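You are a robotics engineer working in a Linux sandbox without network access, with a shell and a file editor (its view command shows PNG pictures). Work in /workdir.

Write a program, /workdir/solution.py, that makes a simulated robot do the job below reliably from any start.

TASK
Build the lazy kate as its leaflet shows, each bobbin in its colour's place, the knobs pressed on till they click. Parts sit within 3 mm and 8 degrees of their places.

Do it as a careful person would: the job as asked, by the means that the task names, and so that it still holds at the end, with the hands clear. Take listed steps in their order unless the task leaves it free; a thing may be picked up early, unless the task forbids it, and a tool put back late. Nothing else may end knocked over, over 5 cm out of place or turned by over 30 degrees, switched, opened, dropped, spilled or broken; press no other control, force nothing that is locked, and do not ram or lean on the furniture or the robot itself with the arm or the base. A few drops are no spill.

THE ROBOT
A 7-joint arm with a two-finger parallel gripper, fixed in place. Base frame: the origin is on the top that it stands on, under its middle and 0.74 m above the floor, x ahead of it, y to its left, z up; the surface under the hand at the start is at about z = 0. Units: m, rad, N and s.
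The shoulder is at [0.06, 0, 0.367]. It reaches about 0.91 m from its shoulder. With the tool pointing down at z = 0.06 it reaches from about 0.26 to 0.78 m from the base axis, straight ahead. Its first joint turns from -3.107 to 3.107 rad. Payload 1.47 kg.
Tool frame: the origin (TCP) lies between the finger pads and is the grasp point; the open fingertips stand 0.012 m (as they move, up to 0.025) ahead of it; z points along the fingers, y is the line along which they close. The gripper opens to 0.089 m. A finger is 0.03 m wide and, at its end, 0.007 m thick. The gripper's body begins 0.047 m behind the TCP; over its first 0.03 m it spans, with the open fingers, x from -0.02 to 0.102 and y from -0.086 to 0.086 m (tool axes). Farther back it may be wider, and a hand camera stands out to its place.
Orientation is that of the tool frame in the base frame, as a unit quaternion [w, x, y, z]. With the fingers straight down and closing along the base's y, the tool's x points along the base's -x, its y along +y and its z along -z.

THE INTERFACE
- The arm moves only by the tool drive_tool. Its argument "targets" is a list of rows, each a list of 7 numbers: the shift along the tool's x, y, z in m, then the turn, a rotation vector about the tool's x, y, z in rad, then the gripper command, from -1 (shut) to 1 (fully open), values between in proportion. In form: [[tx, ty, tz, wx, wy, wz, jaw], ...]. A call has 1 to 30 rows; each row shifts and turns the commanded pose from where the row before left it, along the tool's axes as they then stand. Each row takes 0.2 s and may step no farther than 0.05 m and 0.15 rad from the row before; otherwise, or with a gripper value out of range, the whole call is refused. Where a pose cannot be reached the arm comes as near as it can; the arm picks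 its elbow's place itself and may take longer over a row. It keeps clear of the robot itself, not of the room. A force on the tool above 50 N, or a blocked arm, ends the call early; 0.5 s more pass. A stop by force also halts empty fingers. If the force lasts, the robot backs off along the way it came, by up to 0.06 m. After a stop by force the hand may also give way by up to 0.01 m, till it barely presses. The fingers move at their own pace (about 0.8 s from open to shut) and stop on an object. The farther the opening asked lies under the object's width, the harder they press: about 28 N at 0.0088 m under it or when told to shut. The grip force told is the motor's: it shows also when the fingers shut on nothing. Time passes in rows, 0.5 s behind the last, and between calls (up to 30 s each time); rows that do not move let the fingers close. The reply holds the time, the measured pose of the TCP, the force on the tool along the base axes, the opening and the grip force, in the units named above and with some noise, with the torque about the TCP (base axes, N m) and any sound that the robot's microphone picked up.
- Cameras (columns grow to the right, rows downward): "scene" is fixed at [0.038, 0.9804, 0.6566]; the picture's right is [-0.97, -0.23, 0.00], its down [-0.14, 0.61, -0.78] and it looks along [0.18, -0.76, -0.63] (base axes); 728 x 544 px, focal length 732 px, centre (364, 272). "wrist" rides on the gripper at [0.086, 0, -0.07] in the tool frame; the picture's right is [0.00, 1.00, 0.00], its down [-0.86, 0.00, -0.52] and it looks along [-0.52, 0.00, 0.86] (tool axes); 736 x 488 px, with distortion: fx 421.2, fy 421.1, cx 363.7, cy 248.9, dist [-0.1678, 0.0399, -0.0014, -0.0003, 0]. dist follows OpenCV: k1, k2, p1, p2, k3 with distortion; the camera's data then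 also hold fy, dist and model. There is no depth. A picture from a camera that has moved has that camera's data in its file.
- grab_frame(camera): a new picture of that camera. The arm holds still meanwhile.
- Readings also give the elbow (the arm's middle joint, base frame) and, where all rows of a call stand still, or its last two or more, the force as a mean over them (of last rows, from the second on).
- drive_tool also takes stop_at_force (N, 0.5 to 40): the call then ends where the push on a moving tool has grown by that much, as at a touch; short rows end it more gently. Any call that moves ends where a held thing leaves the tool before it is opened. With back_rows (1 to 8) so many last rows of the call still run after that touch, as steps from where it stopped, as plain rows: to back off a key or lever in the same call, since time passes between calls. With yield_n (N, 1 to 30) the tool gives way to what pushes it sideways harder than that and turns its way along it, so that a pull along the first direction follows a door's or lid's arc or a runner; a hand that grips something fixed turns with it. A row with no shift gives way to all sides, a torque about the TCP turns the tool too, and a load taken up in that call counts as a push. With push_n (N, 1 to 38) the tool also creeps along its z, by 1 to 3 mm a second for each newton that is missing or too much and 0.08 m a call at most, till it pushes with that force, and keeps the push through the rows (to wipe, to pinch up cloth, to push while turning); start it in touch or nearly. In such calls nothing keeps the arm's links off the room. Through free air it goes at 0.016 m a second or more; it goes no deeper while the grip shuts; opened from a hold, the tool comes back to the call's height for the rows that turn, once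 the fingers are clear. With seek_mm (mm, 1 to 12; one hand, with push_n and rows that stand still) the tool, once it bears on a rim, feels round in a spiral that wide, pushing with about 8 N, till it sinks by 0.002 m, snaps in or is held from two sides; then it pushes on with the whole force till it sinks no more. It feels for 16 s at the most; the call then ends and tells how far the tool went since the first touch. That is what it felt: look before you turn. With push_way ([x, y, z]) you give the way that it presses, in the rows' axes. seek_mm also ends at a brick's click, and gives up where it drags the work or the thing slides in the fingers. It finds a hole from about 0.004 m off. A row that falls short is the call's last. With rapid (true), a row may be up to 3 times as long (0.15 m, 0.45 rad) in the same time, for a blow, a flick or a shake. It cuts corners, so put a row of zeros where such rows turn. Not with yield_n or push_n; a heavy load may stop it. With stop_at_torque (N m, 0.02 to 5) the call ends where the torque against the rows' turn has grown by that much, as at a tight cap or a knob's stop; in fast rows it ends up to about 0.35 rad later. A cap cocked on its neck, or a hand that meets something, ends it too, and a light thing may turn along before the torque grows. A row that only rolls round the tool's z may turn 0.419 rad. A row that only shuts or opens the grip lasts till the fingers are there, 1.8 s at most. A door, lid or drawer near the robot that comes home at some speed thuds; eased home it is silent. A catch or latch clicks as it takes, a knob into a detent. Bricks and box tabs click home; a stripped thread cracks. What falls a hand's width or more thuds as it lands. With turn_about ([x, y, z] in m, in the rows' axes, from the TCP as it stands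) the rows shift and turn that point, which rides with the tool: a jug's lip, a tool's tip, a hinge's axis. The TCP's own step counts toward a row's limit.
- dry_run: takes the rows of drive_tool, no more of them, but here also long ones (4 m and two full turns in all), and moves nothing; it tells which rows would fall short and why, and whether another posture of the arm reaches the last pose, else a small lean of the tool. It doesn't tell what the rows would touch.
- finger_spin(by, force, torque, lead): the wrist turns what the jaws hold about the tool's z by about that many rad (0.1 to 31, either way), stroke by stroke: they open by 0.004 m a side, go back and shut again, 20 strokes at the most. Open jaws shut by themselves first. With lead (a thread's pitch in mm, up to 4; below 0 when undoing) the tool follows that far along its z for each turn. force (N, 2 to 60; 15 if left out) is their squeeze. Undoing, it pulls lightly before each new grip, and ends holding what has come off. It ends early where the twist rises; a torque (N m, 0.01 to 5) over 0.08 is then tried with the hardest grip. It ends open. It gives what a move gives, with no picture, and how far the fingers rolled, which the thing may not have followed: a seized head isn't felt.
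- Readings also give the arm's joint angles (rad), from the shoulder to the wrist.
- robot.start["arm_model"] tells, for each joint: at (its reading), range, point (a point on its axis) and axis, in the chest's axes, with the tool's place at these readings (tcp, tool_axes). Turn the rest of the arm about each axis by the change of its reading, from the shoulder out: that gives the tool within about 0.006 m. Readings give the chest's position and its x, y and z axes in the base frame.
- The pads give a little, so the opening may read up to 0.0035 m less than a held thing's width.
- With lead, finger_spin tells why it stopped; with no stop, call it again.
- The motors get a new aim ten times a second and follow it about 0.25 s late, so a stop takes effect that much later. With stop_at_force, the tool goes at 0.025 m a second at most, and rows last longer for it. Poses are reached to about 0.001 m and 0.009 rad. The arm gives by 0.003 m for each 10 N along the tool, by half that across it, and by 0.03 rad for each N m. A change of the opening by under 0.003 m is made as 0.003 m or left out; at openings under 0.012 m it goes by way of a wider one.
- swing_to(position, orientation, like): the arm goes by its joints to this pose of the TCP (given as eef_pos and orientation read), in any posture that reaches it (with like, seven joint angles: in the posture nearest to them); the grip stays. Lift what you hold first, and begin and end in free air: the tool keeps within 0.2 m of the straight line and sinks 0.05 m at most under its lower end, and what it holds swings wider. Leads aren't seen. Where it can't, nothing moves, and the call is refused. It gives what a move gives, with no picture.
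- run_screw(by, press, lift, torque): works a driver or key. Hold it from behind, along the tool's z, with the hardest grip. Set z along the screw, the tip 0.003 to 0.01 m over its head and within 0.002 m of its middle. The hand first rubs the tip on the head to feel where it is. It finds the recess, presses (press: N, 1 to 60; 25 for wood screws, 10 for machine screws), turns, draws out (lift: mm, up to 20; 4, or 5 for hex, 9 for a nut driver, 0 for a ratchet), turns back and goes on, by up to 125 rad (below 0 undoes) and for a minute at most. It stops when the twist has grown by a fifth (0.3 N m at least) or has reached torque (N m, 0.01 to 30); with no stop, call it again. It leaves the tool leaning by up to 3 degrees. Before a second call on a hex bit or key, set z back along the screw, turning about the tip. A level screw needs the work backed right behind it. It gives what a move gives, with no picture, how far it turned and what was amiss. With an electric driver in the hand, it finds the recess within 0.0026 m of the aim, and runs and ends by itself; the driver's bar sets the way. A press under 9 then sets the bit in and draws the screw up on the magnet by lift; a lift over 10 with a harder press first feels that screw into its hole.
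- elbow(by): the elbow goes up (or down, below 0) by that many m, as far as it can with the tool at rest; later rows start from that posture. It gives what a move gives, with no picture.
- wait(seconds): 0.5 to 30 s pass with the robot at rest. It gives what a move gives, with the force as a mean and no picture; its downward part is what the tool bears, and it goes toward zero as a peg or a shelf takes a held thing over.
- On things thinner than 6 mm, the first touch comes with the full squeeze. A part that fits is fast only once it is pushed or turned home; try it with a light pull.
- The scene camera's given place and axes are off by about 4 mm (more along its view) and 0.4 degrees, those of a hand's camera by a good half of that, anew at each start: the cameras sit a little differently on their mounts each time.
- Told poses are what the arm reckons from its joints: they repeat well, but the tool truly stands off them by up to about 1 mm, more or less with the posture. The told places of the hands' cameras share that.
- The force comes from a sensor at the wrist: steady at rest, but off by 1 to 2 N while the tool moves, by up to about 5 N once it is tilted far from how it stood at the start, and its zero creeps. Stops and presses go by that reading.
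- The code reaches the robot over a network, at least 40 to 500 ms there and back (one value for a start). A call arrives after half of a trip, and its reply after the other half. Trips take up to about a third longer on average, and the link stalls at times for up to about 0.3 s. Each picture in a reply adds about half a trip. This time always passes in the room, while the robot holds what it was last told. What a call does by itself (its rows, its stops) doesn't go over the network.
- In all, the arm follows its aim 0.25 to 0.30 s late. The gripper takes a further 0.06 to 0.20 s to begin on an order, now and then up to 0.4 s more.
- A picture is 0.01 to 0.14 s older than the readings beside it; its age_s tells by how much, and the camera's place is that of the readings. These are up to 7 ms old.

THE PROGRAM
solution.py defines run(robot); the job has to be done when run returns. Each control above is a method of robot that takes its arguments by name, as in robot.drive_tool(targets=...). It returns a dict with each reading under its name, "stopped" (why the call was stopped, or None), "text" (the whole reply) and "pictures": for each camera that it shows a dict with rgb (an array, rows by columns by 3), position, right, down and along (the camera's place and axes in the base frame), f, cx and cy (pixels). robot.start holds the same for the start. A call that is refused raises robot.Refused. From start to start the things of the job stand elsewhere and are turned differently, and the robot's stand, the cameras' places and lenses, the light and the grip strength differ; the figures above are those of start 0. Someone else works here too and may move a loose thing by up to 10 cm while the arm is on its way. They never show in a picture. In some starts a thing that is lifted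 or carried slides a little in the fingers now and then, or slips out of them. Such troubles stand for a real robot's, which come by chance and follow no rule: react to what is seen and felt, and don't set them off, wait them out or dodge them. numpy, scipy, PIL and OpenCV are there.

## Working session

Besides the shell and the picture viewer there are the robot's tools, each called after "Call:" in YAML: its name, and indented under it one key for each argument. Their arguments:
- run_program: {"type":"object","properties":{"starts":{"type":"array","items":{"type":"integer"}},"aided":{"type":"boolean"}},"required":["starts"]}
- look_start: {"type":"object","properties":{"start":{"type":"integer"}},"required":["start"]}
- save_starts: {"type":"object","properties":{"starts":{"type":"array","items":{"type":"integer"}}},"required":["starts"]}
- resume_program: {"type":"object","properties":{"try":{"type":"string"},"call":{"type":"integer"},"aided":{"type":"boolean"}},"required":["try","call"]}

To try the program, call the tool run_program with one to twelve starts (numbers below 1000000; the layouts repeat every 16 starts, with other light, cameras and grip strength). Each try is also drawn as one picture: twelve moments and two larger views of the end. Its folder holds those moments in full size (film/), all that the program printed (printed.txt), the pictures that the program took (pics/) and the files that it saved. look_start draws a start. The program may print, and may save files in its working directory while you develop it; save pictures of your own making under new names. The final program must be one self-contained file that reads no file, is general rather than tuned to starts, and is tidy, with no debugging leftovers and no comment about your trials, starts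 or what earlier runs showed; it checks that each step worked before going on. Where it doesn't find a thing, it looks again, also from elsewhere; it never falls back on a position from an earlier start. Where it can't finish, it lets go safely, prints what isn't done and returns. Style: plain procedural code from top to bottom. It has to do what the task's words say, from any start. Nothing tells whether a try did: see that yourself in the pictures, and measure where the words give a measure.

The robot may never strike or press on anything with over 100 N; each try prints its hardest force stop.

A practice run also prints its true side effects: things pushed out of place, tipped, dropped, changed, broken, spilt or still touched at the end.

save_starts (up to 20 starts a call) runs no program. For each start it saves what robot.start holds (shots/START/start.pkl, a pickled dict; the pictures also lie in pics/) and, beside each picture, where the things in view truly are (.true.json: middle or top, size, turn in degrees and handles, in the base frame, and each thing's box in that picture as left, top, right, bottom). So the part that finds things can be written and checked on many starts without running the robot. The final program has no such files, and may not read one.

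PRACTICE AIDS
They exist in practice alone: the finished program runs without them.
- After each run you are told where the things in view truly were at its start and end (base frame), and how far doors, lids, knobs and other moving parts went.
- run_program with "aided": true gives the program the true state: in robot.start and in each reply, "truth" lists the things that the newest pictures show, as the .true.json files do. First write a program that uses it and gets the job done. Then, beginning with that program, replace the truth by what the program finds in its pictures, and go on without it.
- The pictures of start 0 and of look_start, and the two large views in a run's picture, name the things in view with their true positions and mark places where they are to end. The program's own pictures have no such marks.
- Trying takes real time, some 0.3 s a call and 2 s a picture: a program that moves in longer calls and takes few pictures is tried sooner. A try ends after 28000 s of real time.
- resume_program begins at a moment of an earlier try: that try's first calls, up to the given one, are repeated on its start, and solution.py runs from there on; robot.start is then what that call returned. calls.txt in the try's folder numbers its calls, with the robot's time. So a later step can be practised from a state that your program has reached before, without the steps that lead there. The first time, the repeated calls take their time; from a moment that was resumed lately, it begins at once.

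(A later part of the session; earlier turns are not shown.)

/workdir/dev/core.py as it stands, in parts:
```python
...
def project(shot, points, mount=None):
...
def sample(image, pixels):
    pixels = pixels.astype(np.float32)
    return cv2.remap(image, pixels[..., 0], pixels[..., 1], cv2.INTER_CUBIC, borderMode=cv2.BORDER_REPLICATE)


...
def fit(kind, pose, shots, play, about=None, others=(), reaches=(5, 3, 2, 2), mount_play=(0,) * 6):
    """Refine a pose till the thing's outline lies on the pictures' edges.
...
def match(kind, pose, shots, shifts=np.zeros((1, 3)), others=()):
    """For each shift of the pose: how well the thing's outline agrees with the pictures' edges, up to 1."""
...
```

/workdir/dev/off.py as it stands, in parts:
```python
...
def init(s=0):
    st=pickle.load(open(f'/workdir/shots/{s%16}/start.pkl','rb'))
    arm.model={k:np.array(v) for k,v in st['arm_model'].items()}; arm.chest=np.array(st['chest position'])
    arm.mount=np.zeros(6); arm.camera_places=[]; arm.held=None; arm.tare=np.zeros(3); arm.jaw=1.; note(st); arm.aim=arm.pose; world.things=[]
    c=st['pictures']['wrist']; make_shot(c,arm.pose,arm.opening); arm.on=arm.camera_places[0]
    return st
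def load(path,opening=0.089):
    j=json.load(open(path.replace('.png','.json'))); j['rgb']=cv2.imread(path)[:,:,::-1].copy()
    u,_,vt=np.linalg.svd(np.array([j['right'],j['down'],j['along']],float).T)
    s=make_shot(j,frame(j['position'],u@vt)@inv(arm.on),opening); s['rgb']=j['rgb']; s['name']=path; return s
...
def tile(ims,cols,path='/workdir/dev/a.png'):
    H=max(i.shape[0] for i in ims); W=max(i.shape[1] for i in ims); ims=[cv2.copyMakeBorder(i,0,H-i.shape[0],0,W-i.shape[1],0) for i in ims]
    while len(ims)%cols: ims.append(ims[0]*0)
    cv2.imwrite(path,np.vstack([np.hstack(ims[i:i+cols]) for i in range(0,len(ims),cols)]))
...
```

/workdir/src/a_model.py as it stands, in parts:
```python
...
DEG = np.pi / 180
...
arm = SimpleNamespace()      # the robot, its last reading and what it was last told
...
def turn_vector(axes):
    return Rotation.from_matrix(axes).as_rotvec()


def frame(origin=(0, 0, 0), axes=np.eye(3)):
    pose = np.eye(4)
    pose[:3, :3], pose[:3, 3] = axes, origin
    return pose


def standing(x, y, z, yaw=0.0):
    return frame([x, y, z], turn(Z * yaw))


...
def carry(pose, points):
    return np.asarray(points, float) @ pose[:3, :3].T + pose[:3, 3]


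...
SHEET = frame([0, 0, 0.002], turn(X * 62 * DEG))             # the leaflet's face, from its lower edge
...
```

View /workdir/dev/b.png

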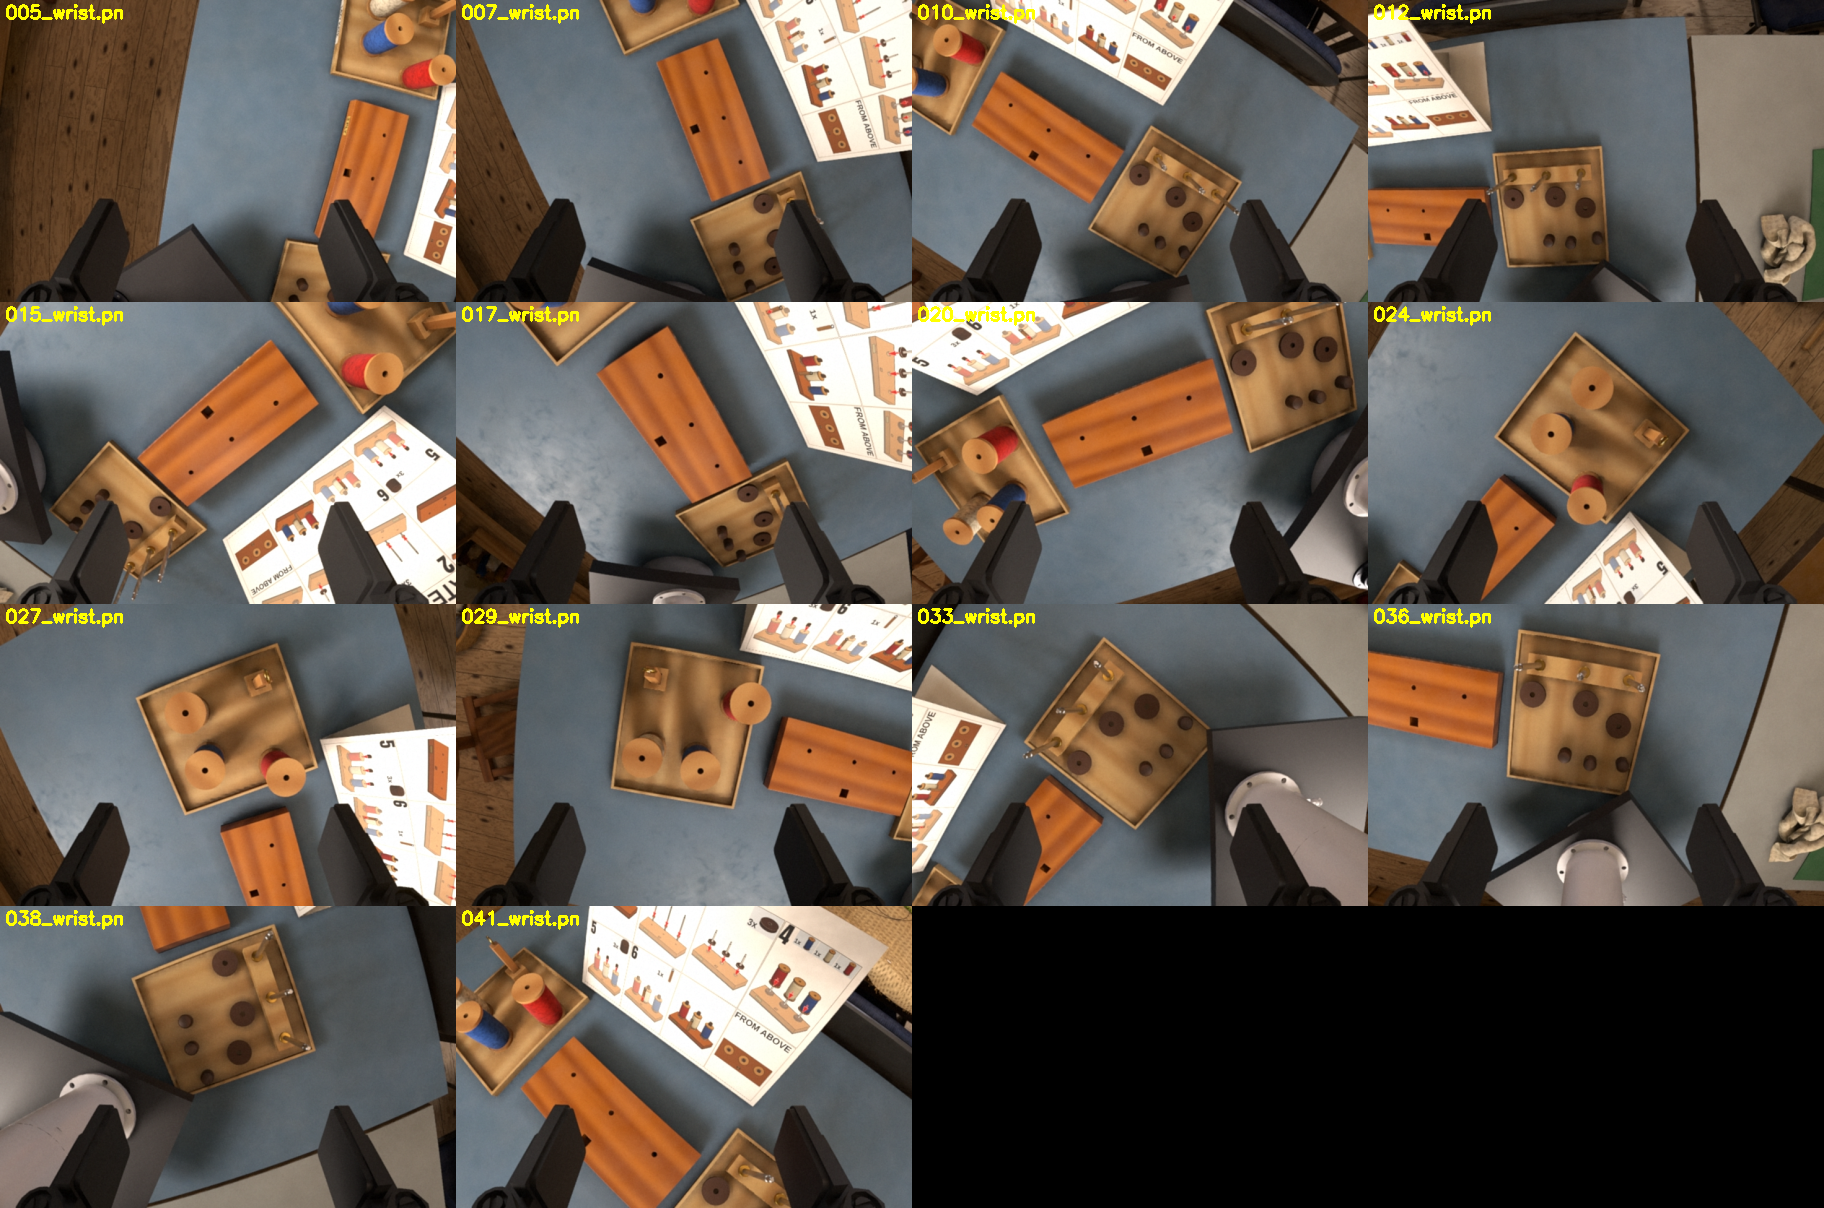

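Call:
run_program:
  starts: [17,19,20,21,22,24,25,26,27,28,30,31]
  aided: true

```text
start 17: the program ran to its end; ended at 86 s after 33 calls; force stops 0; side effects: none; picture: runs/008_start17/film.png
truly, at the start (base frame, m): kate base middle [0.278, 0.098, 0.017], turned -90.0 degrees; bobbin rod middle [0.364, -0.139, 0.087], turned -89.0 degrees; leather brake disc middle [0.284, -0.139, 0.01], turned -89.0 degrees; plying bobbin middle [0.354, 0.386, 0.056], turned -112.0 degrees; bobbin rod middle [0.365, -0.209, 0.087], turned -89.0 degrees; leather brake disc middle [0.285, -0.211, 0.01], turned -89.0 degrees; plying bobbin middle [0.284, 0.519, 0.056], turned 165.0 degrees; bobbin rod middle [0.367, -0.279, 0.087], turned -89.0 degrees; leather brake disc middle [0.31, -0.277, 0.01], turned 63.0 degrees; plying bobbin middle [0.175, 0.379, 0.056], turned 93.0 degrees; yarn guide middle [0.352, 0.505, 0.068], turned -93.0 degrees; rod knob middle [0.209, -0.148, 0.019], turned -89.0 degrees; rod knob middle [0.223, -0.201, 0.019], turned -14.0 degrees; rod knob middle [0.2, -0.264, 0.019], turned -165.0 degrees; lazy kate tray middle [0.274, 0.447, 0.015], turned -93.0 degrees; lazy kate leaflet middle [0.542, 0.073, 0.133], turned -93.0 degrees
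truly, at the end (base frame, m): kate base middle [0.278, 0.098, 0.017], turned -90.0 degrees; bobbin rod middle [0.364, -0.139, 0.087], turned -89.0 degrees; leather brake disc middle [0.284, -0.139, 0.01], turned -89.0 degrees; plying bobbin middle [0.354, 0.386, 0.056], turned -112.0 degrees; bobbin rod middle [0.365, -0.209, 0.087], turned -89.0 degrees; leather brake disc middle [0.285, -0.211, 0.01], turned -89.0 degrees; plying bobbin middle [0.284, 0.519, 0.056], turned 165.0 degrees; bobbin rod middle [0.367, -0.279, 0.087], turned -89.0 degrees; leather brake disc middle [0.31, -0.277, 0.01], turned 63.0 degrees; plying bobbin middle [0.175, 0.379, 0.056], turned 93.0 degrees; yarn guide middle [0.352, 0.505, 0.068], turned -93.0 degrees; rod knob middle [0.209, -0.148, 0.019], turned -89.0 degrees; rod knob middle [0.223, -0.201, 0.019], turned -14.0 degrees; rod knob middle [0.2, -0.264, 0.019], turned -165.0 degrees; lazy kate leaflet middle [0.542, 0.073, 0.133], turned -93.0 degrees
55 None [ 0.937 -0.756  0.016  2.477  0.019  0.988 -0.016]
20 None [ 0.562 -0.771 -0.154  2.477 -0.168  0.998  0.14 ]
-15 None [ 0.185 -0.813 -0.316  2.471 -0.353  1.037  0.291]
-50 None [-0.192 -0.878 -0.461  2.449 -0.525  1.119  0.433]
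scan 6.0401955329999995 [(np.float64(0.58), array([0.282, 0.1  ]), -90), (np.float64(0.2), array([0.314, 0.196]), 93)]
base [0.2798 0.0973 0.    ] -89.4773825491165 [ 1.1  1.7  0.3 -2.5  0.6 -4.9] [0.94218175]
-1 -60 [ 1.06  0.46  0.37 -1.08 -0.    0.35] None
-1 0 [ 1.09  0.51  0.37 -0.   -0.    0.17] None
-1 60 [1.12 0.46 0.37 1.08 0.   0.35] None
1 60 [-0.74  0.31  0.37  1.09 -0.    0.35] None
1 0 [-0.79  0.36  0.37  0.    0.    0.17] None
1 -60 [-0.84  0.31  0.37 -1.1  -0.    0.35] None
[0.24 0.29 0.37 0.   0.   0.7 ] None

start 19: the program ran to its end; ended at 84 s after 32 calls; force stops 0; side effects: none; picture: runs/008_start19/film.png
truly, at the start (base frame, m): kate base middle [0.277, 0.2, 0.017], turned -91.0 degrees; bobbin rod middle [0.376, -0.06, 0.087], turned -103.0 degrees; leather brake disc middle [0.299, -0.04, 0.01], turned -103.0 degrees; plying bobbin middle [0.36, 0.453, 0.056], turned -75.0 degrees; bobbin rod middle [0.36, -0.128, 0.087], turned -103.0 degrees; leather brake disc middle [0.181, -0.145, 0.01], turned -180.0 degrees; plying bobbin middle [0.259, 0.602, 0.056], turned 49.0 degrees; bobbin rod middle [0.343, -0.196, 0.087], turned -103.0 degrees; leather brake disc middle [0.258, -0.157, 0.01], turned -134.0 degrees; plying bobbin middle [0.259, 0.483, 0.056], turned -31.0 degrees; yarn guide middle [0.365, 0.586, 0.068], turned -88.0 degrees; rod knob middle [0.235, -0.067, 0.019], turned 103.0 degrees; rod knob middle [0.189, -0.221, 0.013], turned 100.0 degrees; rod knob middle [0.182, -0.088, 0.019], turned 100.0 degrees; lazy kate tray middle [0.292, 0.522, 0.015], turned -88.0 degrees
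truly, at the end (base frame, m): kate base middle [0.277, 0.2, 0.017], turned -91.0 degrees; bobbin rod middle [0.376, -0.06, 0.087], turned -103.0 degrees; leather brake disc middle [0.299, -0.04, 0.01], turned -103.0 degrees; plying bobbin middle [0.36, 0.453, 0.056], turned -75.0 degrees; bobbin rod middle [0.36, -0.128, 0.087], turned -103.0 degrees; leather brake disc middle [0.181, -0.145, 0.01], turned -180.0 degrees; plying bobbin middle [0.259, 0.602, 0.056], turned 49.0 degrees; bobbin rod middle [0.343, -0.196, 0.087], turned -103.0 degrees; leather brake disc middle [0.258, -0.157, 0.01], turned -134.0 degrees; plying bobbin middle [0.259, 0.483, 0.056], turned -31.0 degrees; yarn guide middle [0.365, 0.586, 0.068], turned -88.0 degrees; rod knob middle [0.235, -0.067, 0.019], turned 103.0 degrees; rod knob middle [0.189, -0.221, 0.013], turned 100.0 degrees; rod knob middle [0.182, -0.088, 0.019], turned 100.0 degrees; lazy kate leaflet middle [0.547, 0.21, 0.133], turned -90.0 degrees; lazy kate tray middle [0.282, -0.11, 0.016], turned -103.0 degrees
55 None [ 0.941 -0.761  0.014  2.48   0.016  0.983 -0.017]
20 None [ 0.546 -0.768 -0.143  2.475 -0.154  1.     0.127]
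-15 None [ 0.194 -0.815 -0.323  2.466 -0.351  1.044  0.288]
-50 None [-0.188 -0.88  -0.463  2.452 -0.536  1.115  0.44 ]
scan 6.0039111609999996 [(np.float64(0.64), array([0.278, 0.2  ]), -90), (np.float64(0.22), array([-0.03,  0.18]), -177)]
base [0.2782 0.1981 0.    ] -91.25689873109788 [ 2.9  0.2  0.6 -3.5 -0.4  0.8] [0.93229903]
-1 -60 [ 1.14  0.56  0.37 -1.07  0.    0.35] None
-1 0 [ 1.16  0.61  0.37 -0.   -0.    0.18] None
-1 60 [1.19 0.56 0.37 1.07 0.   0.35] None
1 60 [-0.46  0.24  0.37  1.1  -0.    0.35] None
1 0 [-0.52  0.29  0.37 -0.    0.    0.18] None
1 -60 [-0.59  0.24  0.37 -1.12  0.    0.34] None
[ 0.22  0.28  0.34 -0.58 -0.    0.87] None

start 20: the program ran to its end; ended at 76 s after 32 calls; force stops 0; side effects: none; picture: runs/008_start20/film.png
truly, at the start (base frame, m): kate base middle [0.321, -0.075, 0.017], turned -132.0 degrees; bobbin rod middle [0.213, -0.316, 0.087], turned -134.0 degrees; leather brake disc middle [0.157, -0.259, 0.01], turned -134.0 degrees; plying bobbin middle [0.552, 0.084, 0.056], turned -23.0 degrees; bobbin rod middle [0.164, -0.366, 0.087], turned -134.0 degrees; leather brake disc middle [0.107, -0.31, 0.01], turned -134.0 degrees; plying bobbin middle [0.58, 0.194, 0.056], turned -69.0 degrees; bobbin rod middle [0.115, -0.416, 0.087], turned -134.0 degrees; leather brake disc middle [0.061, -0.373, 0.01], turned -68.0 degrees; plying bobbin middle [0.462, 0.183, 0.056], turned -54.0 degrees; yarn guide middle [0.642, 0.12, 0.068], turned -140.0 degrees; rod knob middle [0.021, -0.244, 0.019], turned 146.0 degrees; rod knob middle [0.247, -0.371, 0.013], turned -168.0 degrees; rod knob middle [0.292, -0.296, 0.013], turned 62.0 degrees; lazy kate tray middle [0.546, 0.138, 0.015],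 turned -140.0 degrees
truly, at the end (base frame, m): kate base middle [0.321, -0.075, 0.017], turned -132.0 degrees; bobbin rod middle [0.213, -0.316, 0.087], turned -134.0 degrees; leather brake disc middle [0.157, -0.259, 0.01], turned -134.0 degrees; plying bobbin middle [0.552, 0.084, 0.056], turned -23.0 degrees; bobbin rod middle [0.164, -0.366, 0.087], turned -134.0 degrees; leather brake disc middle [0.107, -0.31, 0.01], turned -134.0 degrees; plying bobbin middle [0.58, 0.194, 0.056], turned -69.0 degrees; bobbin rod middle [0.115, -0.416, 0.087], turned -134.0 degrees; leather brake disc middle [0.061, -0.373, 0.01], turned -68.0 degrees; plying bobbin middle [0.462, 0.183, 0.056], turned -54.0 degrees; yarn guide middle [0.642, 0.12, 0.068], turned -140.0 degrees; rod knob middle [0.021, -0.244, 0.019], turned 146.0 degrees; rod knob middle [0.247, -0.371, 0.013], turned -168.0 degrees; rod knob middle [0.292, -0.296, 0.013], turned 62.0 degrees; lazy kate leaflet middle [0.502, -0.277, 0.133], turned -136.0 degrees; lazy kate tray middle [0.107, -0.31, 0.016], turned -134.0 degrees
55 None [ 0.934 -0.761  0.021  2.482  0.021  0.981 -0.017]
20 None [ 0.564 -0.77  -0.154  2.475 -0.168  1.     0.134]
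-15 None [ 0.183 -0.813 -0.312  2.47  -0.353  1.04   0.288]
-50 None [-0.194 -0.876 -0.461  2.449 -0.527  1.115  0.431]
scan 6.260377621 [(np.float64(0.74), array([ 0.318, -0.076]), -132), (np.float64(0.25), array([ 0.41, -0.03]), 48)]
base [ 0.3204 -0.0761  0.    ] -132.16203921056487 [-2.4 -1.6 -3.   0.8  3.4 -1.2] [0.94150981]
-1 -60 [ 0.3   0.49  0.37 -1.08  0.    0.35] None
-1 0 [ 0.33  0.54  0.37 -0.   -0.    0.18] None
-1 60 [ 0.36  0.49  0.37  1.08 -0.    0.35] None
1 60 [-1.37  0.31  0.37  1.09  0.    0.34] None
1 0 [-1.42  0.36  0.37 -0.    0.01  0.18] None
1 -60 [-1.47  0.31  0.37 -1.1   0.    0.35] None
[-0.7   0.28  0.34 -0.58 -0.    0.88] None

start 21: the program ran to its end; ended at 78 s after 33 calls; force stops 0; side effects: none; picture: runs/008_start21/film.png
truly, at the start (base frame, m): kate base middle [0.289, 0.021, 0.017], turned -87.0 degrees; bobbin rod middle [0.382, -0.22, 0.087], turned -90.0 degrees; leather brake disc middle [0.302, -0.218, 0.01], turned -90.0 degrees; plying bobbin middle [0.383, 0.253, 0.056], turned -86.0 degrees; bobbin rod middle [0.382, -0.29, 0.087], turned -90.0 degrees; leather brake disc middle [0.302, -0.29, 0.01], turned -90.0 degrees; plying bobbin middle [0.261, 0.389, 0.056], turned -177.0 degrees; bobbin rod middle [0.382, -0.36, 0.087], turned -90.0 degrees; leather brake disc middle [0.302, -0.362, 0.01], turned -90.0 degrees; plying bobbin middle [0.243, 0.229, 0.056], turned 9.0 degrees; yarn guide middle [0.377, 0.372, 0.068], turned -90.0 degrees; rod knob middle [0.227, -0.225, 0.019], turned -90.0 degrees; rod knob middle [0.209, -0.31, 0.019], turned -119.0 degrees; rod knob middle [0.242, -0.386, 0.019], turned -113.0 degrees; lazy kate leaflet middle [0.553, 0.052, 0.133], turned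 -90.0 degrees; lazy kate tray middle [0.302, 0.31, 0.015], turned -90.0 degrees
truly, at the end (base frame, m): kate base middle [0.289, 0.021, 0.017], turned -87.0 degrees; bobbin rod middle [0.382, -0.22, 0.087], turned -90.0 degrees; plying bobbin middle [0.383, 0.253, 0.056], turned -86.0 degrees; bobbin rod middle [0.382, -0.29, 0.087], turned -90.0 degrees; leather brake disc middle [0.302, -0.29, 0.01], turned -90.0 degrees; plying bobbin middle [0.261, 0.389, 0.056], turned -177.0 degrees; bobbin rod middle [0.382, -0.36, 0.087], turned -90.0 degrees; leather brake disc middle [0.302, -0.362, 0.01], turned -90.0 degrees; plying bobbin middle [0.243, 0.229, 0.056], turned 9.0 degrees; yarn guide middle [0.377, 0.372, 0.068], turned -90.0 degrees; rod knob middle [0.242, -0.386, 0.019], turned -113.0 degrees; lazy kate leaflet middle [0.553, 0.052, 0.133], turned -90.0 degrees
55 None [ 9.530e-01 -7.630e-01  2.000e-03  2.482e+00  7.000e-03  9.810e-01
 -1.000e-02]
20 None [ 0.559 -0.768 -0.15   2.473 -0.164  1.004  0.138]
-15 None [ 0.201 -0.813 -0.328  2.466 -0.356  1.045  0.297]
-50 None [-0.182 -0.878 -0.468  2.447 -0.534  1.124  0.44 ]
scan 5.738102756 [(np.float64(0.72), array([0.29, 0.02]), -87), (np.float64(0.25), array([0.26 , 0.116]), 93)]
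base [0.2902 0.0214 0.    ] -86.74608836959064 [-0.1 -1.6  0.7 -0.9 -1.3  0.1] [0.94714155]
-1 -60 [ 0.98  0.39  0.37 -1.09  0.    0.35] None
-1 0 [ 1.01  0.44  0.37 -0.    0.    0.17] None
-1 60 [1.05 0.39 0.37 1.08 0.01 0.35] None
1 60 [-0.83  0.38  0.37  1.09  0.    0.35] None
1 0 [-0.88  0.43  0.37 -0.    0.    0.18] None
1 -60 [-0.92  0.38  0.37 -1.09  0.    0.35] None
[ 0.08  0.29  0.37 -0.01  0.    0.7 ] None

start 22: the program ran to its end; ended at 74 s after 33 calls; force stops 0; side effects: none; picture: runs/008_start22/film.png
truly, at the start (base frame, m): kate base middle [0.282, 0.002, 0.017], turned -83.0 degrees; bobbin rod middle [0.344, -0.22, 0.087], turned -90.0 degrees; leather brake disc middle [0.295, -0.203, 0.01], turned 14.0 degrees; plying bobbin middle [0.384, 0.341, 0.056], turned -174.0 degrees; bobbin rod middle [0.345, -0.29, 0.087], turned -90.0 degrees; leather brake disc middle [0.275, -0.282, 0.01], turned -169.0 degrees; plying bobbin middle [0.301, 0.39, 0.056], turned -104.0 degrees; bobbin rod middle [0.345, -0.36, 0.087], turned -90.0 degrees; leather brake disc middle [0.265, -0.362, 0.01], turned -90.0 degrees; plying bobbin middle [0.224, 0.298, 0.056], turned -151.0 degrees; yarn guide middle [0.389, 0.423, 0.068], turned -92.0 degrees; rod knob middle [0.21, -0.239, 0.019], turned -72.0 degrees; rod knob middle [0.186, -0.31, 0.019], turned 38.0 degrees; rod knob middle [0.186, -0.37, 0.019], turned -123.0 degrees; lazy kate leaflet middle [0.547, -0.001, 0.133], turned -88.0 degrees; lazy kate tray middle [0.312, 0.364, 0.015], turned -92.0 degrees
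truly, at the end (base frame, m): kate base middle [0.282, 0.002, 0.017], turned -83.0 degrees; bobbin rod middle [0.344, -0.22, 0.087], turned -90.0 degrees; plying bobbin middle [0.384, 0.341, 0.056], turned -174.0 degrees; bobbin rod middle [0.345, -0.29, 0.087], turned -90.0 degrees; leather brake disc middle [0.275, -0.282, 0.01], turned -169.0 degrees; plying bobbin middle [0.301, 0.39, 0.056], turned -104.0 degrees; bobbin rod middle [0.345, -0.36, 0.087], turned -90.0 degrees; leather brake disc middle [0.265, -0.362, 0.01], turned -90.0 degrees; plying bobbin middle [0.224, 0.298, 0.056], turned -151.0 degrees; yarn guide middle [0.389, 0.423, 0.068], turned -92.0 degrees; rod knob middle [0.186, -0.31, 0.019], turned 38.0 degrees; rod knob middle [0.186, -0.37, 0.019], turned -123.0 degrees; lazy kate leaflet middle [0.547, -0.001, 0.133], turned -88.0 degrees
55 None [ 0.935 -0.754  0.017  2.473  0.021  0.99  -0.016]
20 None [ 0.565 -0.775 -0.157  2.478 -0.166  0.998  0.14 ]
-15 None [ 0.194 -0.808 -0.323  2.463 -0.351  1.045  0.286]
-50 None [-0.188 -0.88  -0.466  2.449 -0.529  1.119  0.431]
scan 5.804612232999999 [(np.float64(0.65), array([0.284, 0.   ]), -84), (np.float64(0.24), array([0.308, 0.098]), 96)]
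base [0.2825 0.0011 0.    ] -82.60246615904572 [-1.3 -1.6 -1.2 -5.3  0.3 -1.2] [0.94572763]
-1 -60 [ 1.01  0.36  0.37 -1.09 -0.    0.35] None
-1 0 [ 1.05  0.41  0.37  0.   -0.    0.17] None
-1 60 [1.1  0.36 0.37 1.09 0.   0.35] None
1 60 [-0.84  0.4   0.37  1.08 -0.    0.34] None
1 0 [-0.87  0.45  0.37 -0.    0.    0.17] None
1 -60 [-0.91  0.4   0.37 -1.08  0.    0.35] None
[ 0.06  0.28  0.37 -0.    0.    0.7 ] None

start 24: the program ran to its end; ended at 87 s after 33 calls; force stops 0; side effects: none; picture: runs/008_start24/film.png
truly, at the start (base frame, m): kate base middle [0.282, 0.112, 0.017], turned -88.0 degrees; bobbin rod middle [0.382, -0.12, 0.087], turned -90.0 degrees; leather brake disc middle [0.302, -0.118, 0.01], turned -90.0 degrees; plying bobbin middle [0.319, 0.424, 0.056], turned -168.0 degrees; bobbin rod middle [0.382, -0.19, 0.087], turned -90.0 degrees; leather brake disc middle [0.302, -0.19, 0.01], turned -90.0 degrees; plying bobbin middle [0.223, 0.484, 0.056], turned -156.0 degrees; bobbin rod middle [0.382, -0.26, 0.087], turned -90.0 degrees; leather brake disc middle [0.302, -0.262, 0.01], turned -90.0 degrees; plying bobbin middle [0.207, 0.394, 0.056], turned -89.0 degrees; yarn guide middle [0.35, 0.509, 0.068], turned -89.0 degrees; rod knob middle [0.227, -0.125, 0.019], turned -90.0 degrees; rod knob middle [0.2, -0.207, 0.019], turned 52.0 degrees; rod knob middle [0.25, -0.259, 0.019], turned 82.0 degrees; lazy kate leaflet middle [0.539, 0.158, 0.133], turned -92.0 degrees; lazy kate tray middle [0.276, 0.446, 0.015], turned -89.0 degrees
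truly, at the end (base frame, m): kate base middle [0.282, 0.112, 0.017], turned -88.0 degrees; bobbin rod middle [0.382, -0.12, 0.087], turned -90.0 degrees; leather brake disc middle [0.302, -0.118, 0.01], turned -90.0 degrees; plying bobbin middle [0.319, 0.424, 0.056], turned -168.0 degrees; bobbin rod middle [0.382, -0.19, 0.087], turned -90.0 degrees; leather brake disc middle [0.302, -0.19, 0.01], turned -90.0 degrees; plying bobbin middle [0.223, 0.484, 0.056], turned -156.0 degrees; bobbin rod middle [0.382, -0.26, 0.087], turned -90.0 degrees; leather brake disc middle [0.302, -0.262, 0.01], turned -90.0 degrees; plying bobbin middle [0.207, 0.394, 0.056], turned -89.0 degrees; yarn guide middle [0.35, 0.509, 0.068], turned -89.0 degrees; rod knob middle [0.227, -0.125, 0.019], turned -90.0 degrees; rod knob middle [0.2, -0.207, 0.019], turned 52.0 degrees; rod knob middle [0.25, -0.259, 0.019], turned 82.0 degrees; lazy kate leaflet middle [0.539, 0.158, 0.133], turned -92.0 degrees; lazy kate tray middle [0.302, -0.19, 0.016], turned -90.0 degrees
55 None [ 0.934 -0.757  0.019  2.48   0.019  0.983 -0.016]
20 None [ 0.567 -0.77  -0.162  2.473 -0.166  1.     0.134]
-15 None [ 0.185 -0.813 -0.316  2.47  -0.353  1.038  0.29 ]
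-50 None [-0.194 -0.878 -0.461  2.449 -0.527  1.119  0.433]
scan 6.072903901 [(np.float64(0.67), array([0.278, 0.114]), -87), (np.float64(0.25), array([0.31, 0.21]), 93)]
base [0.2798 0.1125 0.    ] -88.05014937719059 [-0.8 -1.7 -0.  -1.6  2.7  3.7] [0.93752027]
-1 -60 [ 1.09  0.47  0.37 -1.08  0.    0.35] None
-1 0 [ 1.12  0.52  0.37  0.   -0.    0.18] None
-1 60 [ 1.15  0.47  0.37  1.08 -0.    0.35] None
1 60 [-0.68  0.3   0.37  1.09  0.    0.35] None
1 0 [-0.73  0.35  0.37  0.   -0.    0.17] None
1 -60 [-0.78  0.3   0.37 -1.1   0.    0.35] None
[ 0.28  0.29  0.37 -0.    0.    0.69] None

start 25: the program ran to its end; ended at 82 s after 33 calls; force stops 0; side effects: none; picture: runs/008_start25/film.png
truly, at the start (base frame, m): kate base middle [0.426, 0.027, 0.017], turned -139.0 degrees; bobbin rod middle [0.321, -0.218, 0.087], turned -139.0 degrees; leather brake disc middle [0.27, -0.156, 0.01], turned -139.0 degrees; plying bobbin middle [0.598, 0.156, 0.056], turned 55.0 degrees; bobbin rod middle [0.268, -0.264, 0.087], turned -139.0 degrees; leather brake disc middle [0.211, -0.189, 0.01], turned -18.0 degrees; plying bobbin middle [0.661, 0.275, 0.056], turned 139.0 degrees; bobbin rod middle [0.215, -0.31, 0.087], turned -139.0 degrees; leather brake disc middle [0.181, -0.272, 0.01], turned -116.0 degrees; plying bobbin middle [0.549, 0.25, 0.056], turned -136.0 degrees; yarn guide middle [0.73, 0.224, 0.068], turned -136.0 degrees; rod knob middle [0.148, -0.144, 0.019], turned -175.0 degrees; rod knob middle [0.081, -0.244, 0.013], turned 118.0 degrees; lazy kate leaflet middle [0.638, -0.114, 0.133], turned -136.0 degrees; lazy kate tray middle [0.633, 0.235, 0.015], turned -136.0 degrees
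truly, at the end (base frame, m): kate base middle [0.426, 0.027, 0.017], turned -139.0 degrees; bobbin rod middle [0.321, -0.218, 0.087], turned -139.0 degrees; leather brake disc middle [0.27, -0.156, 0.01], turned -139.0 degrees; plying bobbin middle [0.598, 0.156, 0.056], turned 55.0 degrees; bobbin rod middle [0.268, -0.264, 0.087], turned -139.0 degrees; leather brake disc middle [0.211, -0.189, 0.01], turned -18.0 degrees; plying bobbin middle [0.661, 0.275, 0.056], turned 139.0 degrees; bobbin rod middle [0.215, -0.31, 0.087], turned -139.0 degrees; leather brake disc middle [0.181, -0.272, 0.01], turned -116.0 degrees; plying bobbin middle [0.549, 0.25, 0.056], turned -136.0 degrees; yarn guide middle [0.73, 0.224, 0.068], turned -136.0 degrees; rod knob middle [0.148, -0.144, 0.019], turned -175.0 degrees; rod knob middle [0.081, -0.244, 0.013], turned 118.0 degrees; lazy kate tray middle [0.216, -0.203, 0.016], turned -139.0 degrees; lazy kate leaflet middle [0.638, -0.114, 0.133], turned -136.0 degrees
55 None [ 0.981 -0.759 -0.014  2.478 -0.016  0.986  0.012]
20 None [ 0.585 -0.771 -0.168  2.475 -0.187  1.004  0.155]
-15 None [ 0.232 -0.819 -0.349  2.461 -0.38   1.056  0.316]
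-50 None [-0.145 -0.892 -0.487  2.443 -0.562  1.14   0.461]
scan 5.937578714 [(np.float64(0.6), array([0.424, 0.024]), -138), (np.float64(0.23), array([0.04 , 0.656]), 51)]
base [0.4244 0.0256 0.    ] -138.85026758310246 [-0.9 -0.3 -4.6 -1.2 -1.7 -6.6] [0.93468476]
-1 -60 [ 0.35  0.64  0.37 -1.07  0.    0.35] None
-1 0 [ 0.37  0.69  0.37  0.   -0.    0.18] None
-1 60 [0.39 0.64 0.37 1.06 0.   0.35] None
1 60 [-0.91  0.22  0.37  1.12 -0.    0.35] None
1 0 [-0.98  0.27  0.37 -0.    0.    0.18] None
1 -60 [-1.05  0.21  0.37 -1.12  0.    0.35] None
[-0.43  0.33  0.34 -0.54  0.    0.88] None

start 26: the program ran to its end; ended at 81 s after 33 calls; force stops 0; side effects: none; picture: runs/008_start26/film.png
truly, at the start (base frame, m): kate base middle [0.283, 0.014, 0.017], turned -93.0 degrees; bobbin rod middle [0.382, -0.22, 0.087], turned -90.0 degrees; leather brake disc middle [0.302, -0.218, 0.01], turned -90.0 degrees; plying bobbin middle [0.36, 0.268, 0.056], turned 135.0 degrees; bobbin rod middle [0.382, -0.29, 0.087], turned -90.0 degrees; leather brake disc middle [0.302, -0.29, 0.01], turned -90.0 degrees; plying bobbin middle [0.306, 0.379, 0.056], turned 68.0 degrees; bobbin rod middle [0.382, -0.36, 0.087], turned -90.0 degrees; leather brake disc middle [0.302, -0.362, 0.01], turned -90.0 degrees; plying bobbin middle [0.24, 0.252, 0.056], turned 112.0 degrees; yarn guide middle [0.378, 0.388, 0.068], turned -93.0 degrees; rod knob middle [0.238, -0.249, 0.019], turned -90.0 degrees; rod knob middle [0.255, -0.292, 0.019], turned -93.0 degrees; lazy kate leaflet middle [0.547, 0.01, 0.133], turned -90.0 degrees
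truly, at the end (base frame, m): kate base middle [0.283, 0.014, 0.017], turned -93.0 degrees; bobbin rod middle [0.382, -0.22, 0.087], turned -90.0 degrees; leather brake disc middle [0.302, -0.218, 0.01], turned -90.0 degrees; plying bobbin middle [0.36, 0.268, 0.056], turned 135.0 degrees; bobbin rod middle [0.382, -0.29, 0.087], turned -90.0 degrees; leather brake disc middle [0.302, -0.29, 0.01], turned -90.0 degrees; plying bobbin middle [0.306, 0.379, 0.056], turned 68.0 degrees; bobbin rod middle [0.382, -0.36, 0.087], turned -90.0 degrees; leather brake disc middle [0.302, -0.362, 0.01], turned -90.0 degrees; plying bobbin middle [0.24, 0.252, 0.056], turned 112.0 degrees; yarn guide middle [0.378, 0.388, 0.068], turned -93.0 degrees; rod knob middle [0.238, -0.249, 0.019], turned -90.0 degrees; rod knob middle [0.255, -0.292, 0.019], turned -93.0 degrees; rod knob middle [0.203, -0.388, 0.019], turned 88.0 degrees; lazy kate leaflet middle [0.547, 0.01, 0.133], turned -90.0 degrees
55 None [ 0.935 -0.756  0.017  2.477  0.021  0.988 -0.019]
20 None [ 0.569 -0.77  -0.161  2.473 -0.169  1.002  0.136]
-15 None [ 0.19  -0.812 -0.319  2.466 -0.353  1.045  0.286]
-50 None [-0.182 -0.88  -0.468  2.447 -0.532  1.124  0.435]
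scan 6.171420028 [(np.float64(0.7), array([0.282, 0.014]), -93), (np.float64(0.22), array([0.324, 0.108]), 87)]
base [0.2805 0.0159 0.    ] -93.5287138362263 [-1.2  0.2  0.7 -3.5 -1.2 -0.4] [0.94408067]
-1 -60 [ 0.91  0.4   0.37 -1.09  0.    0.35] None
-1 0 [ 0.95  0.46  0.37 -0.   -0.    0.18] None
-1 60 [0.98 0.4  0.37 1.08 0.   0.35] None
1 60 [-0.94  0.36  0.37  1.09 -0.    0.35] None
1 0 [-0.98  0.41  0.37 -0.    0.    0.17] None
1 -60 [-1.03  0.36  0.37 -1.09  0.01  0.35] None
[ 0.01  0.28  0.37 -0.    0.    0.7 ] None

start 27: the program ran to its end; ended at 75 s after 32 calls; force stops 0; side effects: none; picture: runs/008_start27/film.png
truly, at the start (base frame, m): kate base middle [0.3, -0.095, 0.017], turned -133.0 degrees; bobbin rod middle [0.179, -0.3, 0.087], turned -133.0 degrees; leather brake disc middle [0.122, -0.244, 0.01], turned -133.0 degrees; plying bobbin middle [0.589, 0.043, 0.056], turned 73.0 degrees; bobbin rod middle [0.132, -0.352, 0.087], turned -133.0 degrees; leather brake disc middle [0.079, -0.319, 0.01], turned 57.0 degrees; plying bobbin middle [0.551, 0.193, 0.056], turned 40.0 degrees; bobbin rod middle [0.084, -0.403, 0.087], turned -133.0 degrees; leather brake disc middle [0.024, -0.35, 0.01], turned -133.0 degrees; plying bobbin middle [0.489, 0.125, 0.056], turned -145.0 degrees; yarn guide middle [0.636, 0.103, 0.068], turned -135.0 degrees; rod knob middle [0.062, -0.198, 0.019], turned -133.0 degrees; rod knob middle [0.018, -0.246, 0.019], turned -133.0 degrees; rod knob middle [-0.025, -0.277, 0.019], turned -105.0 degrees; lazy kate tray middle [0.539, 0.112, 0.015], turned -135.0 degrees; lazy kate leaflet middle [0.497, -0.274, 0.133], turned -135.0 degrees
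truly, at the end (base frame, m): kate base middle [0.3, -0.095, 0.017], turned -133.0 degrees; bobbin rod middle [0.179, -0.3, 0.087], turned -133.0 degrees; leather brake disc middle [0.122, -0.244, 0.01], turned -133.0 degrees; plying bobbin middle [0.589, 0.043, 0.056], turned 73.0 degrees; bobbin rod middle [0.132, -0.352, 0.087], turned -133.0 degrees; leather brake disc middle [0.079, -0.319, 0.01], turned 57.0 degrees; plying bobbin middle [0.551, 0.193, 0.056], turned 40.0 degrees; bobbin rod middle [0.084, -0.403, 0.087], turned -133.0 degrees; leather brake disc middle [0.024, -0.35, 0.01], turned -133.0 degrees; plying bobbin middle [0.489, 0.125, 0.056], turned -145.0 degrees; yarn guide middle [0.636, 0.103, 0.068], turned -135.0 degrees; rod knob middle [0.062, -0.198, 0.019], turned -133.0 degrees; rod knob middle [0.018, -0.246, 0.019], turned -133.0 degrees; rod knob middle [-0.025, -0.277, 0.019], turned -105.0 degrees; lazy kate leaflet middle [0.497, -0.274, 0.133], turned -135.0 degrees
55 None [ 0.97  -0.757 -0.007  2.477 -0.012  0.988  0.01 ]
20 None [ 0.579 -0.775 -0.169  2.478 -0.178  1.     0.143]
-15 None [ 0.197 -0.815 -0.325  2.466 -0.356  1.045  0.291]
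-50 None [-0.168 -0.881 -0.476  2.447 -0.546  1.119  0.454]
scan 6.2087333000000005 [(np.float64(0.74), array([ 0.3  , -0.094]), -132), (np.float64(0.28), array([ 0.104, -0.328]), 54)]
base [ 0.3002 -0.0945  0.    ] -132.48707961228078 [ 0.4 -1.2  0.9 -1.9  1.6 -0.4] [0.94149121]
-1 -60 [ 0.27  0.47  0.37 -1.08 -0.    0.35] None
-1 0 [ 0.3   0.52  0.37 -0.   -0.    0.18] None
-1 60 [ 0.33  0.47  0.37  1.08 -0.    0.35] None
1 60 [-1.45  0.32  0.37  1.09  0.    0.35] None
1 0 [-1.5   0.37  0.37  0.    0.    0.17] None
1 -60 [-1.54  0.32  0.37 -1.09  0.    0.35] None
[-0.53  0.31  0.37  0.    0.01  0.7 ] None

start 28: the program ran to its end; ended at 74 s after 33 calls; force stops 0; side effects: none; picture: runs/008_start28/film.png
truly, at the start (base frame, m): kate base middle [0.292, 0.313, 0.017], turned -95.0 degrees; bobbin rod middle [0.383, 0.077, 0.087], turned -89.0 degrees; leather brake disc middle [0.303, 0.078, 0.01], turned -89.0 degrees; plying bobbin middle [0.305, 0.554, 0.056], turned 56.0 degrees; bobbin rod middle [0.384, 0.007, 0.087], turned -89.0 degrees; leather brake disc middle [0.304, 0.006, 0.01], turned -89.0 degrees; plying bobbin middle [0.284, 0.664, 0.056], turned 167.0 degrees; bobbin rod middle [0.385, -0.063, 0.087], turned -89.0 degrees; leather brake disc middle [0.305, -0.066, 0.01], turned -89.0 degrees; plying bobbin middle [0.198, 0.655, 0.056], turned 93.0 degrees; yarn guide middle [0.367, 0.675, 0.068], turned -90.0 degrees; rod knob middle [0.244, 0.044, 0.019], turned 98.0 degrees; rod knob middle [0.24, 0.003, 0.019], turned 78.0 degrees; rod knob middle [0.209, -0.047, 0.019], turned 27.0 degrees; lazy kate tray middle [0.292, 0.613, 0.015], turned -90.0 degrees; lazy kate leaflet middle [0.547, 0.31, 0.133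], turned -90.0 degrees
truly, at the end (base frame, m): kate base middle [0.292, 0.313, 0.017], turned -95.0 degrees; bobbin rod middle [0.383, 0.077, 0.087], turned -89.0 degrees; leather brake disc middle [0.303, 0.078, 0.01], turned -89.0 degrees; plying bobbin middle [0.305, 0.554, 0.056], turned 56.0 degrees; bobbin rod middle [0.384, 0.007, 0.087], turned -89.0 degrees; leather brake disc middle [0.304, 0.006, 0.01], turned -89.0 degrees; plying bobbin middle [0.284, 0.664, 0.056], turned 167.0 degrees; bobbin rod middle [0.385, -0.063, 0.087], turned -89.0 degrees; leather brake disc middle [0.305, -0.066, 0.01], turned -89.0 degrees; plying bobbin middle [0.198, 0.655, 0.056], turned 93.0 degrees; yarn guide middle [0.367, 0.675, 0.068], turned -90.0 degrees; rod knob middle [0.244, 0.044, 0.019], turned 98.0 degrees; rod knob middle [0.24, 0.003, 0.019], turned 78.0 degrees; rod knob middle [0.209, -0.047, 0.019], turned 27.0 degrees; lazy kate leaflet middle [0.547, 0.31, 0.133], turned -90.0 degrees; lazy kate tray middle [0.304, 0.006, 0.016], turned -89.0 degrees
55 None [ 0.937 -0.756  0.014  2.477  0.021  0.988 -0.021]
20 None [ 0.565 -0.775 -0.157  2.478 -0.168  0.998  0.14 ]
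-15 None [ 0.187 -0.81  -0.316  2.464 -0.351  1.045  0.288]
-50 None [-0.192 -0.878 -0.463  2.449 -0.524  1.117  0.429]
scan 5.8989225549999995 [(np.float64(0.62), array([0.292, 0.314]), -96), (np.float64(0.21), array([0.236, 0.628]), 114)]
base [0.2916 0.3128 0.    ] -95.42446541803919 [ 2.6 -1.7 -2.7 -6.  -2.8  1.2] [0.94186336]
-1 -60 [ 1.16  0.68  0.37 -1.07 -0.    0.35] None
-1 0 [ 1.18  0.67  0.37 -0.   -0.    0.35] None
-1 60 [1.2  0.68 0.37 1.07 0.01 0.35] None
1 60 [-0.19  0.23  0.37  0.88  0.01  0.17] None
1 0 [-0.03  0.24  0.37 -0.    0.    0.17] None
1 -60 [ 0.13  0.23  0.37 -0.89  0.    0.18] None
[ 0.43  0.34  0.34 -0.54  0.    0.87] None

start 30: the program ran to its end; ended at 72 s after 32 calls; force stops 0; side effects: none; picture: runs/008_start30/film.png
truly, at the start (base frame, m): kate base middle [0.337, -0.047, 0.017], turned -125.0 degrees; bobbin rod middle [0.245, -0.292, 0.087], turned -135.0 degrees; leather brake disc middle [0.19, -0.234, 0.01], turned -135.0 degrees; plying bobbin middle [0.603, 0.142, 0.056], turned 16.0 degrees; bobbin rod middle [0.196, -0.342, 0.087], turned -135.0 degrees; leather brake disc middle [0.149, -0.295, 0.01], turned 64.0 degrees; plying bobbin middle [0.561, 0.283, 0.056], turned 160.0 degrees; bobbin rod middle [0.147, -0.391, 0.087], turned -135.0 degrees; leather brake disc middle [0.089, -0.336, 0.01], turned -135.0 degrees; plying bobbin middle [0.505, 0.199, 0.056], turned 126.0 degrees; yarn guide middle [0.675, 0.171, 0.068], turned -131.0 degrees; rod knob middle [0.132, -0.186, 0.019], turned -135.0 degrees; rod knob middle [0.003, -0.214, 0.013], turned -17.0 degrees; rod knob middle [0.073, -0.268, 0.019], turned 105.0 degrees; lazy kate tray middle [0.578, 0.174, 0.015],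 turned -131.0 degrees
truly, at the end (base frame, m): kate base middle [0.337, -0.047, 0.017], turned -125.0 degrees; bobbin rod middle [0.245, -0.292, 0.087], turned -135.0 degrees; leather brake disc middle [0.19, -0.234, 0.01], turned -135.0 degrees; plying bobbin middle [0.603, 0.142, 0.056], turned 16.0 degrees; bobbin rod middle [0.196, -0.342, 0.087], turned -135.0 degrees; plying bobbin middle [0.561, 0.283, 0.056], turned 160.0 degrees; bobbin rod middle [0.147, -0.391, 0.087], turned -135.0 degrees; plying bobbin middle [0.505, 0.199, 0.056], turned 126.0 degrees; yarn guide middle [0.675, 0.171, 0.068], turned -131.0 degrees; rod knob middle [0.132, -0.186, 0.019], turned -135.0 degrees; rod knob middle [0.003, -0.214, 0.013], turned -17.0 degrees; lazy kate leaflet middle [0.545, -0.239, 0.133], turned -134.0 degrees; lazy kate tray middle [0.139, -0.285, 0.016], turned -135.0 degrees
55 None [ 0.937 -0.759  0.016  2.48   0.017  0.984 -0.016]
20 None [ 0.567 -0.775 -0.159  2.48  -0.171  0.993  0.14 ]
-15 None [ 0.19  -0.812 -0.323  2.466 -0.349  1.042  0.284]
-50 None [-0.185 -0.876 -0.468  2.443 -0.529  1.124  0.431]
scan 5.8939655989999995 [(np.float64(0.62), array([ 0.34 , -0.046]), -123), (np.float64(0.26), array([ 0.072, -0.31 ]), 165)]
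base [ 0.3364 -0.0478  0.    ] -124.911951092498 [ 3.3  2.1 -1.9 -1.   1.3  2. ] [0.94451878]
-1 -60 [ 0.41  0.5   0.37 -1.08 -0.    0.35] None
-1 0 [ 0.44  0.55  0.37 -0.    0.    0.18] None
-1 60 [0.47 0.5  0.37 1.07 0.   0.34] None
1 60 [-1.23  0.32  0.37  1.09  0.    0.35] None
1 0 [-1.28  0.37  0.37  0.    0.    0.18] None
1 -60 [-1.32  0.32  0.37 -1.09 -0.    0.35] None
[-0.57  0.29  0.34 -0.57  0.01  0.87] None

start 31: the program ran to its end; ended at 82 s after 33 calls; force stops 0; side effects: none; picture: runs/008_start31/film.png
truly, at the start (base frame, m): kate base middle [0.267, -0.001, 0.017], turned -94.0 degrees; bobbin rod middle [0.354, -0.222, 0.087], turned -90.0 degrees; leather brake disc middle [0.274, -0.22, 0.01], turned -90.0 degrees; plying bobbin middle [0.378, 0.32, 0.056], turned 80.0 degrees; bobbin rod middle [0.353, -0.292, 0.087], turned -90.0 degrees; leather brake disc middle [0.273, -0.292, 0.01], turned -90.0 degrees; plying bobbin middle [0.263, 0.397, 0.056], turned -161.0 degrees; bobbin rod middle [0.353, -0.362, 0.087], turned -90.0 degrees; leather brake disc middle [0.273, -0.364, 0.01], turned -90.0 degrees; plying bobbin middle [0.234, 0.26, 0.056], turned 100.0 degrees; yarn guide middle [0.352, 0.396, 0.068], turned -86.0 degrees; rod knob middle [0.199, -0.226, 0.019], turned -90.0 degrees; rod knob middle [0.214, -0.378, 0.019], turned 110.0 degrees; rod knob middle [0.189, -0.341, 0.019], turned 126.0 degrees; lazy kate leaflet middle [0.55, 0.014, 0.133], turned -91.0 degrees; lazy kate tray middle [0.282, 0.328, 0.015], turned -86.0 degrees
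truly, at the end (base frame, m): kate base middle [0.267, -0.001, 0.017], turned -94.0 degrees; bobbin rod middle [0.354, -0.222, 0.087], turned -90.0 degrees; leather brake disc middle [0.274, -0.22, 0.01], turned -90.0 degrees; plying bobbin middle [0.378, 0.32, 0.056], turned 80.0 degrees; bobbin rod middle [0.353, -0.292, 0.087], turned -90.0 degrees; leather brake disc middle [0.273, -0.292, 0.01], turned -90.0 degrees; plying bobbin middle [0.263, 0.397, 0.056], turned -161.0 degrees; bobbin rod middle [0.353, -0.362, 0.087], turned -90.0 degrees; leather brake disc middle [0.273, -0.364, 0.01], turned -90.0 degrees; plying bobbin middle [0.234, 0.26, 0.056], turned 100.0 degrees; yarn guide middle [0.352, 0.396, 0.068], turned -86.0 degrees; rod knob middle [0.199, -0.226, 0.019], turned -90.0 degrees; rod knob middle [0.214, -0.378, 0.019], turned 110.0 degrees; rod knob middle [0.189, -0.341, 0.019], turned 126.0 degrees; lazy kate leaflet middle [0.55, 0.014, 0.133], turned -91.0 degrees
55 None [ 0.939 -0.757  0.017  2.478  0.016  0.984 -0.012]
20 None [ 0.546 -0.766 -0.141  2.475 -0.155  0.998  0.131]
-15 None [ 0.192 -0.813 -0.321  2.466 -0.353  1.04   0.29 ]
-50 None [-0.187 -0.881 -0.466  2.449 -0.531  1.119  0.433]
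scan 5.82356939 [(np.float64(0.61), array([0.264, 0.   ]), -93), (np.float64(0.24), array([0.082, 0.736]), 96)]
base [ 0.2651 -0.0003  0.    ] -93.62288713169747 [-1.1 -0.3  2.1  2.9  1.1 -1.9] [0.94313211]
-1 -60 [ 0.92  0.38  0.37 -1.08 -0.    0.35] None
-1 0 [ 0.96  0.43  0.37 -0.   -0.    0.18] None
-1 60 [1.   0.38 0.37 1.08 0.   0.35] None
1 60 [-1.01  0.36  0.37  1.09 -0.    0.34] None
1 0 [-1.05  0.41  0.37 -0.   -0.    0.17] None
1 -60 [-1.09  0.36  0.37 -1.09  0.    0.35] None
[-0.03  0.26  0.37 -0.    0.01  0.7 ] None
```

```bash
cd /workdir && cat >> dev/off.py <<'E'
RUNS={int(d.split('start')[1])%16:d for d in glob.glob('/workdir/runs/00[78]_start*')}
def truth(s):
    T={}
    for f in glob.glob(f'/workdir/shots/{s%16}/pics/*.true.json'):
        for t in json.load(open(f))['things']:
            n=t['name'].split()[-1]; T[(n,tuple(t['centre']))]=dict(kind=n,pose=standing(*t['centre'][:2],t['foot_top_z'][0],t['yaw']*DEG))
    return list(T.values())
def survey_set(s):
    init(s); d=RUNS[s]; p=pickle.load(open(d+'/survey.pkl','rb')); arm.mount=p['mount']
    return p['base'],[load(f) for f in sorted(glob.glob(d+'/pics/*_wrist.png'))[1:]]
E
cat > dev/t7.py <<'E'
from off import *
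# leaflet pose & tray rim from many views
ims=[]
for s in (0,13,4,6):
    base,sh=survey_set(s)
    lf=[t for t in truth(s) if t['kind']=='leaflet']
    p=lf[0]['pose']@frame([0,-0.0965,0]) if lf else standing(.696,-.085,0,-134*DEG)@frame([0,-0.0965,0])
    q=fit('leaflet',p,sh,(.01,.01,.003,.05,0,.1),reaches=(10,8,5,3,2,2))
    print(s,np.round((inv(p)@q)[:3,3]*1000,1),np.round(turn_vector((inv(p)@q)[:3,:3])/DEG,2),match('leaflet',q,sh),match('leaflet',q,sh[-1:]),'rel base',np.round((inv(base)@q)[:3,3],3))
    tr=[t for t in truth(s) if t['kind']=='tray'][0]['pose']
    r=fit('tray',tr,sh[7:10],(.01,.01,.01,0,0,.1)); print('  tray',np.round((inv(tr)@r)[:3,3]*1000,1),match('tray',r,sh[7:10]))
    u,v=np.meshgrid(np.arange(-.21,.21,.0006),np.arange(.297,0,-.0006))
    px=project(sh[-1],carry(q@SHEET,np.dstack([u,v,0*u])))
    ims.append(np.clip(sample(sh[-1]['image'],px),0,255).astype(np.uint8)[:,:,::-1])
tile(ims,2)
E
cd dev && python3 t7.py
```

```text
0 [-0.9 -1.2  3.8] [-2.    0.   -0.52] [0.93756009] [0.93134881] rel base [-0.039  0.181  0.004]
  tray [ 0.6 -0.3 -2. ] [0.7850149]
13 [-1.6  0.4  3.2] [-2.12 -0.   -0.01] [0.97446955] [0.91303608] rel base [-0.043  0.172  0.003]
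  tray [-1.9 -0.3 -2.1] [0.87809818]
4 [0.5 0.9 4.2] [-1.89  0.    0.15] [0.93889136] [0.87461575] rel base [0.021 0.174 0.004]
  tray [ 0.7  1.1 -1.4] [0.88435786]
6 [2.  1.  4.1] [-1.95  0.    0.24] [0.9374257] [0.98749772] rel base [0.029 0.167 0.004]
  tray [ 1.4  1.1 -1.6] [0.85638664]
```

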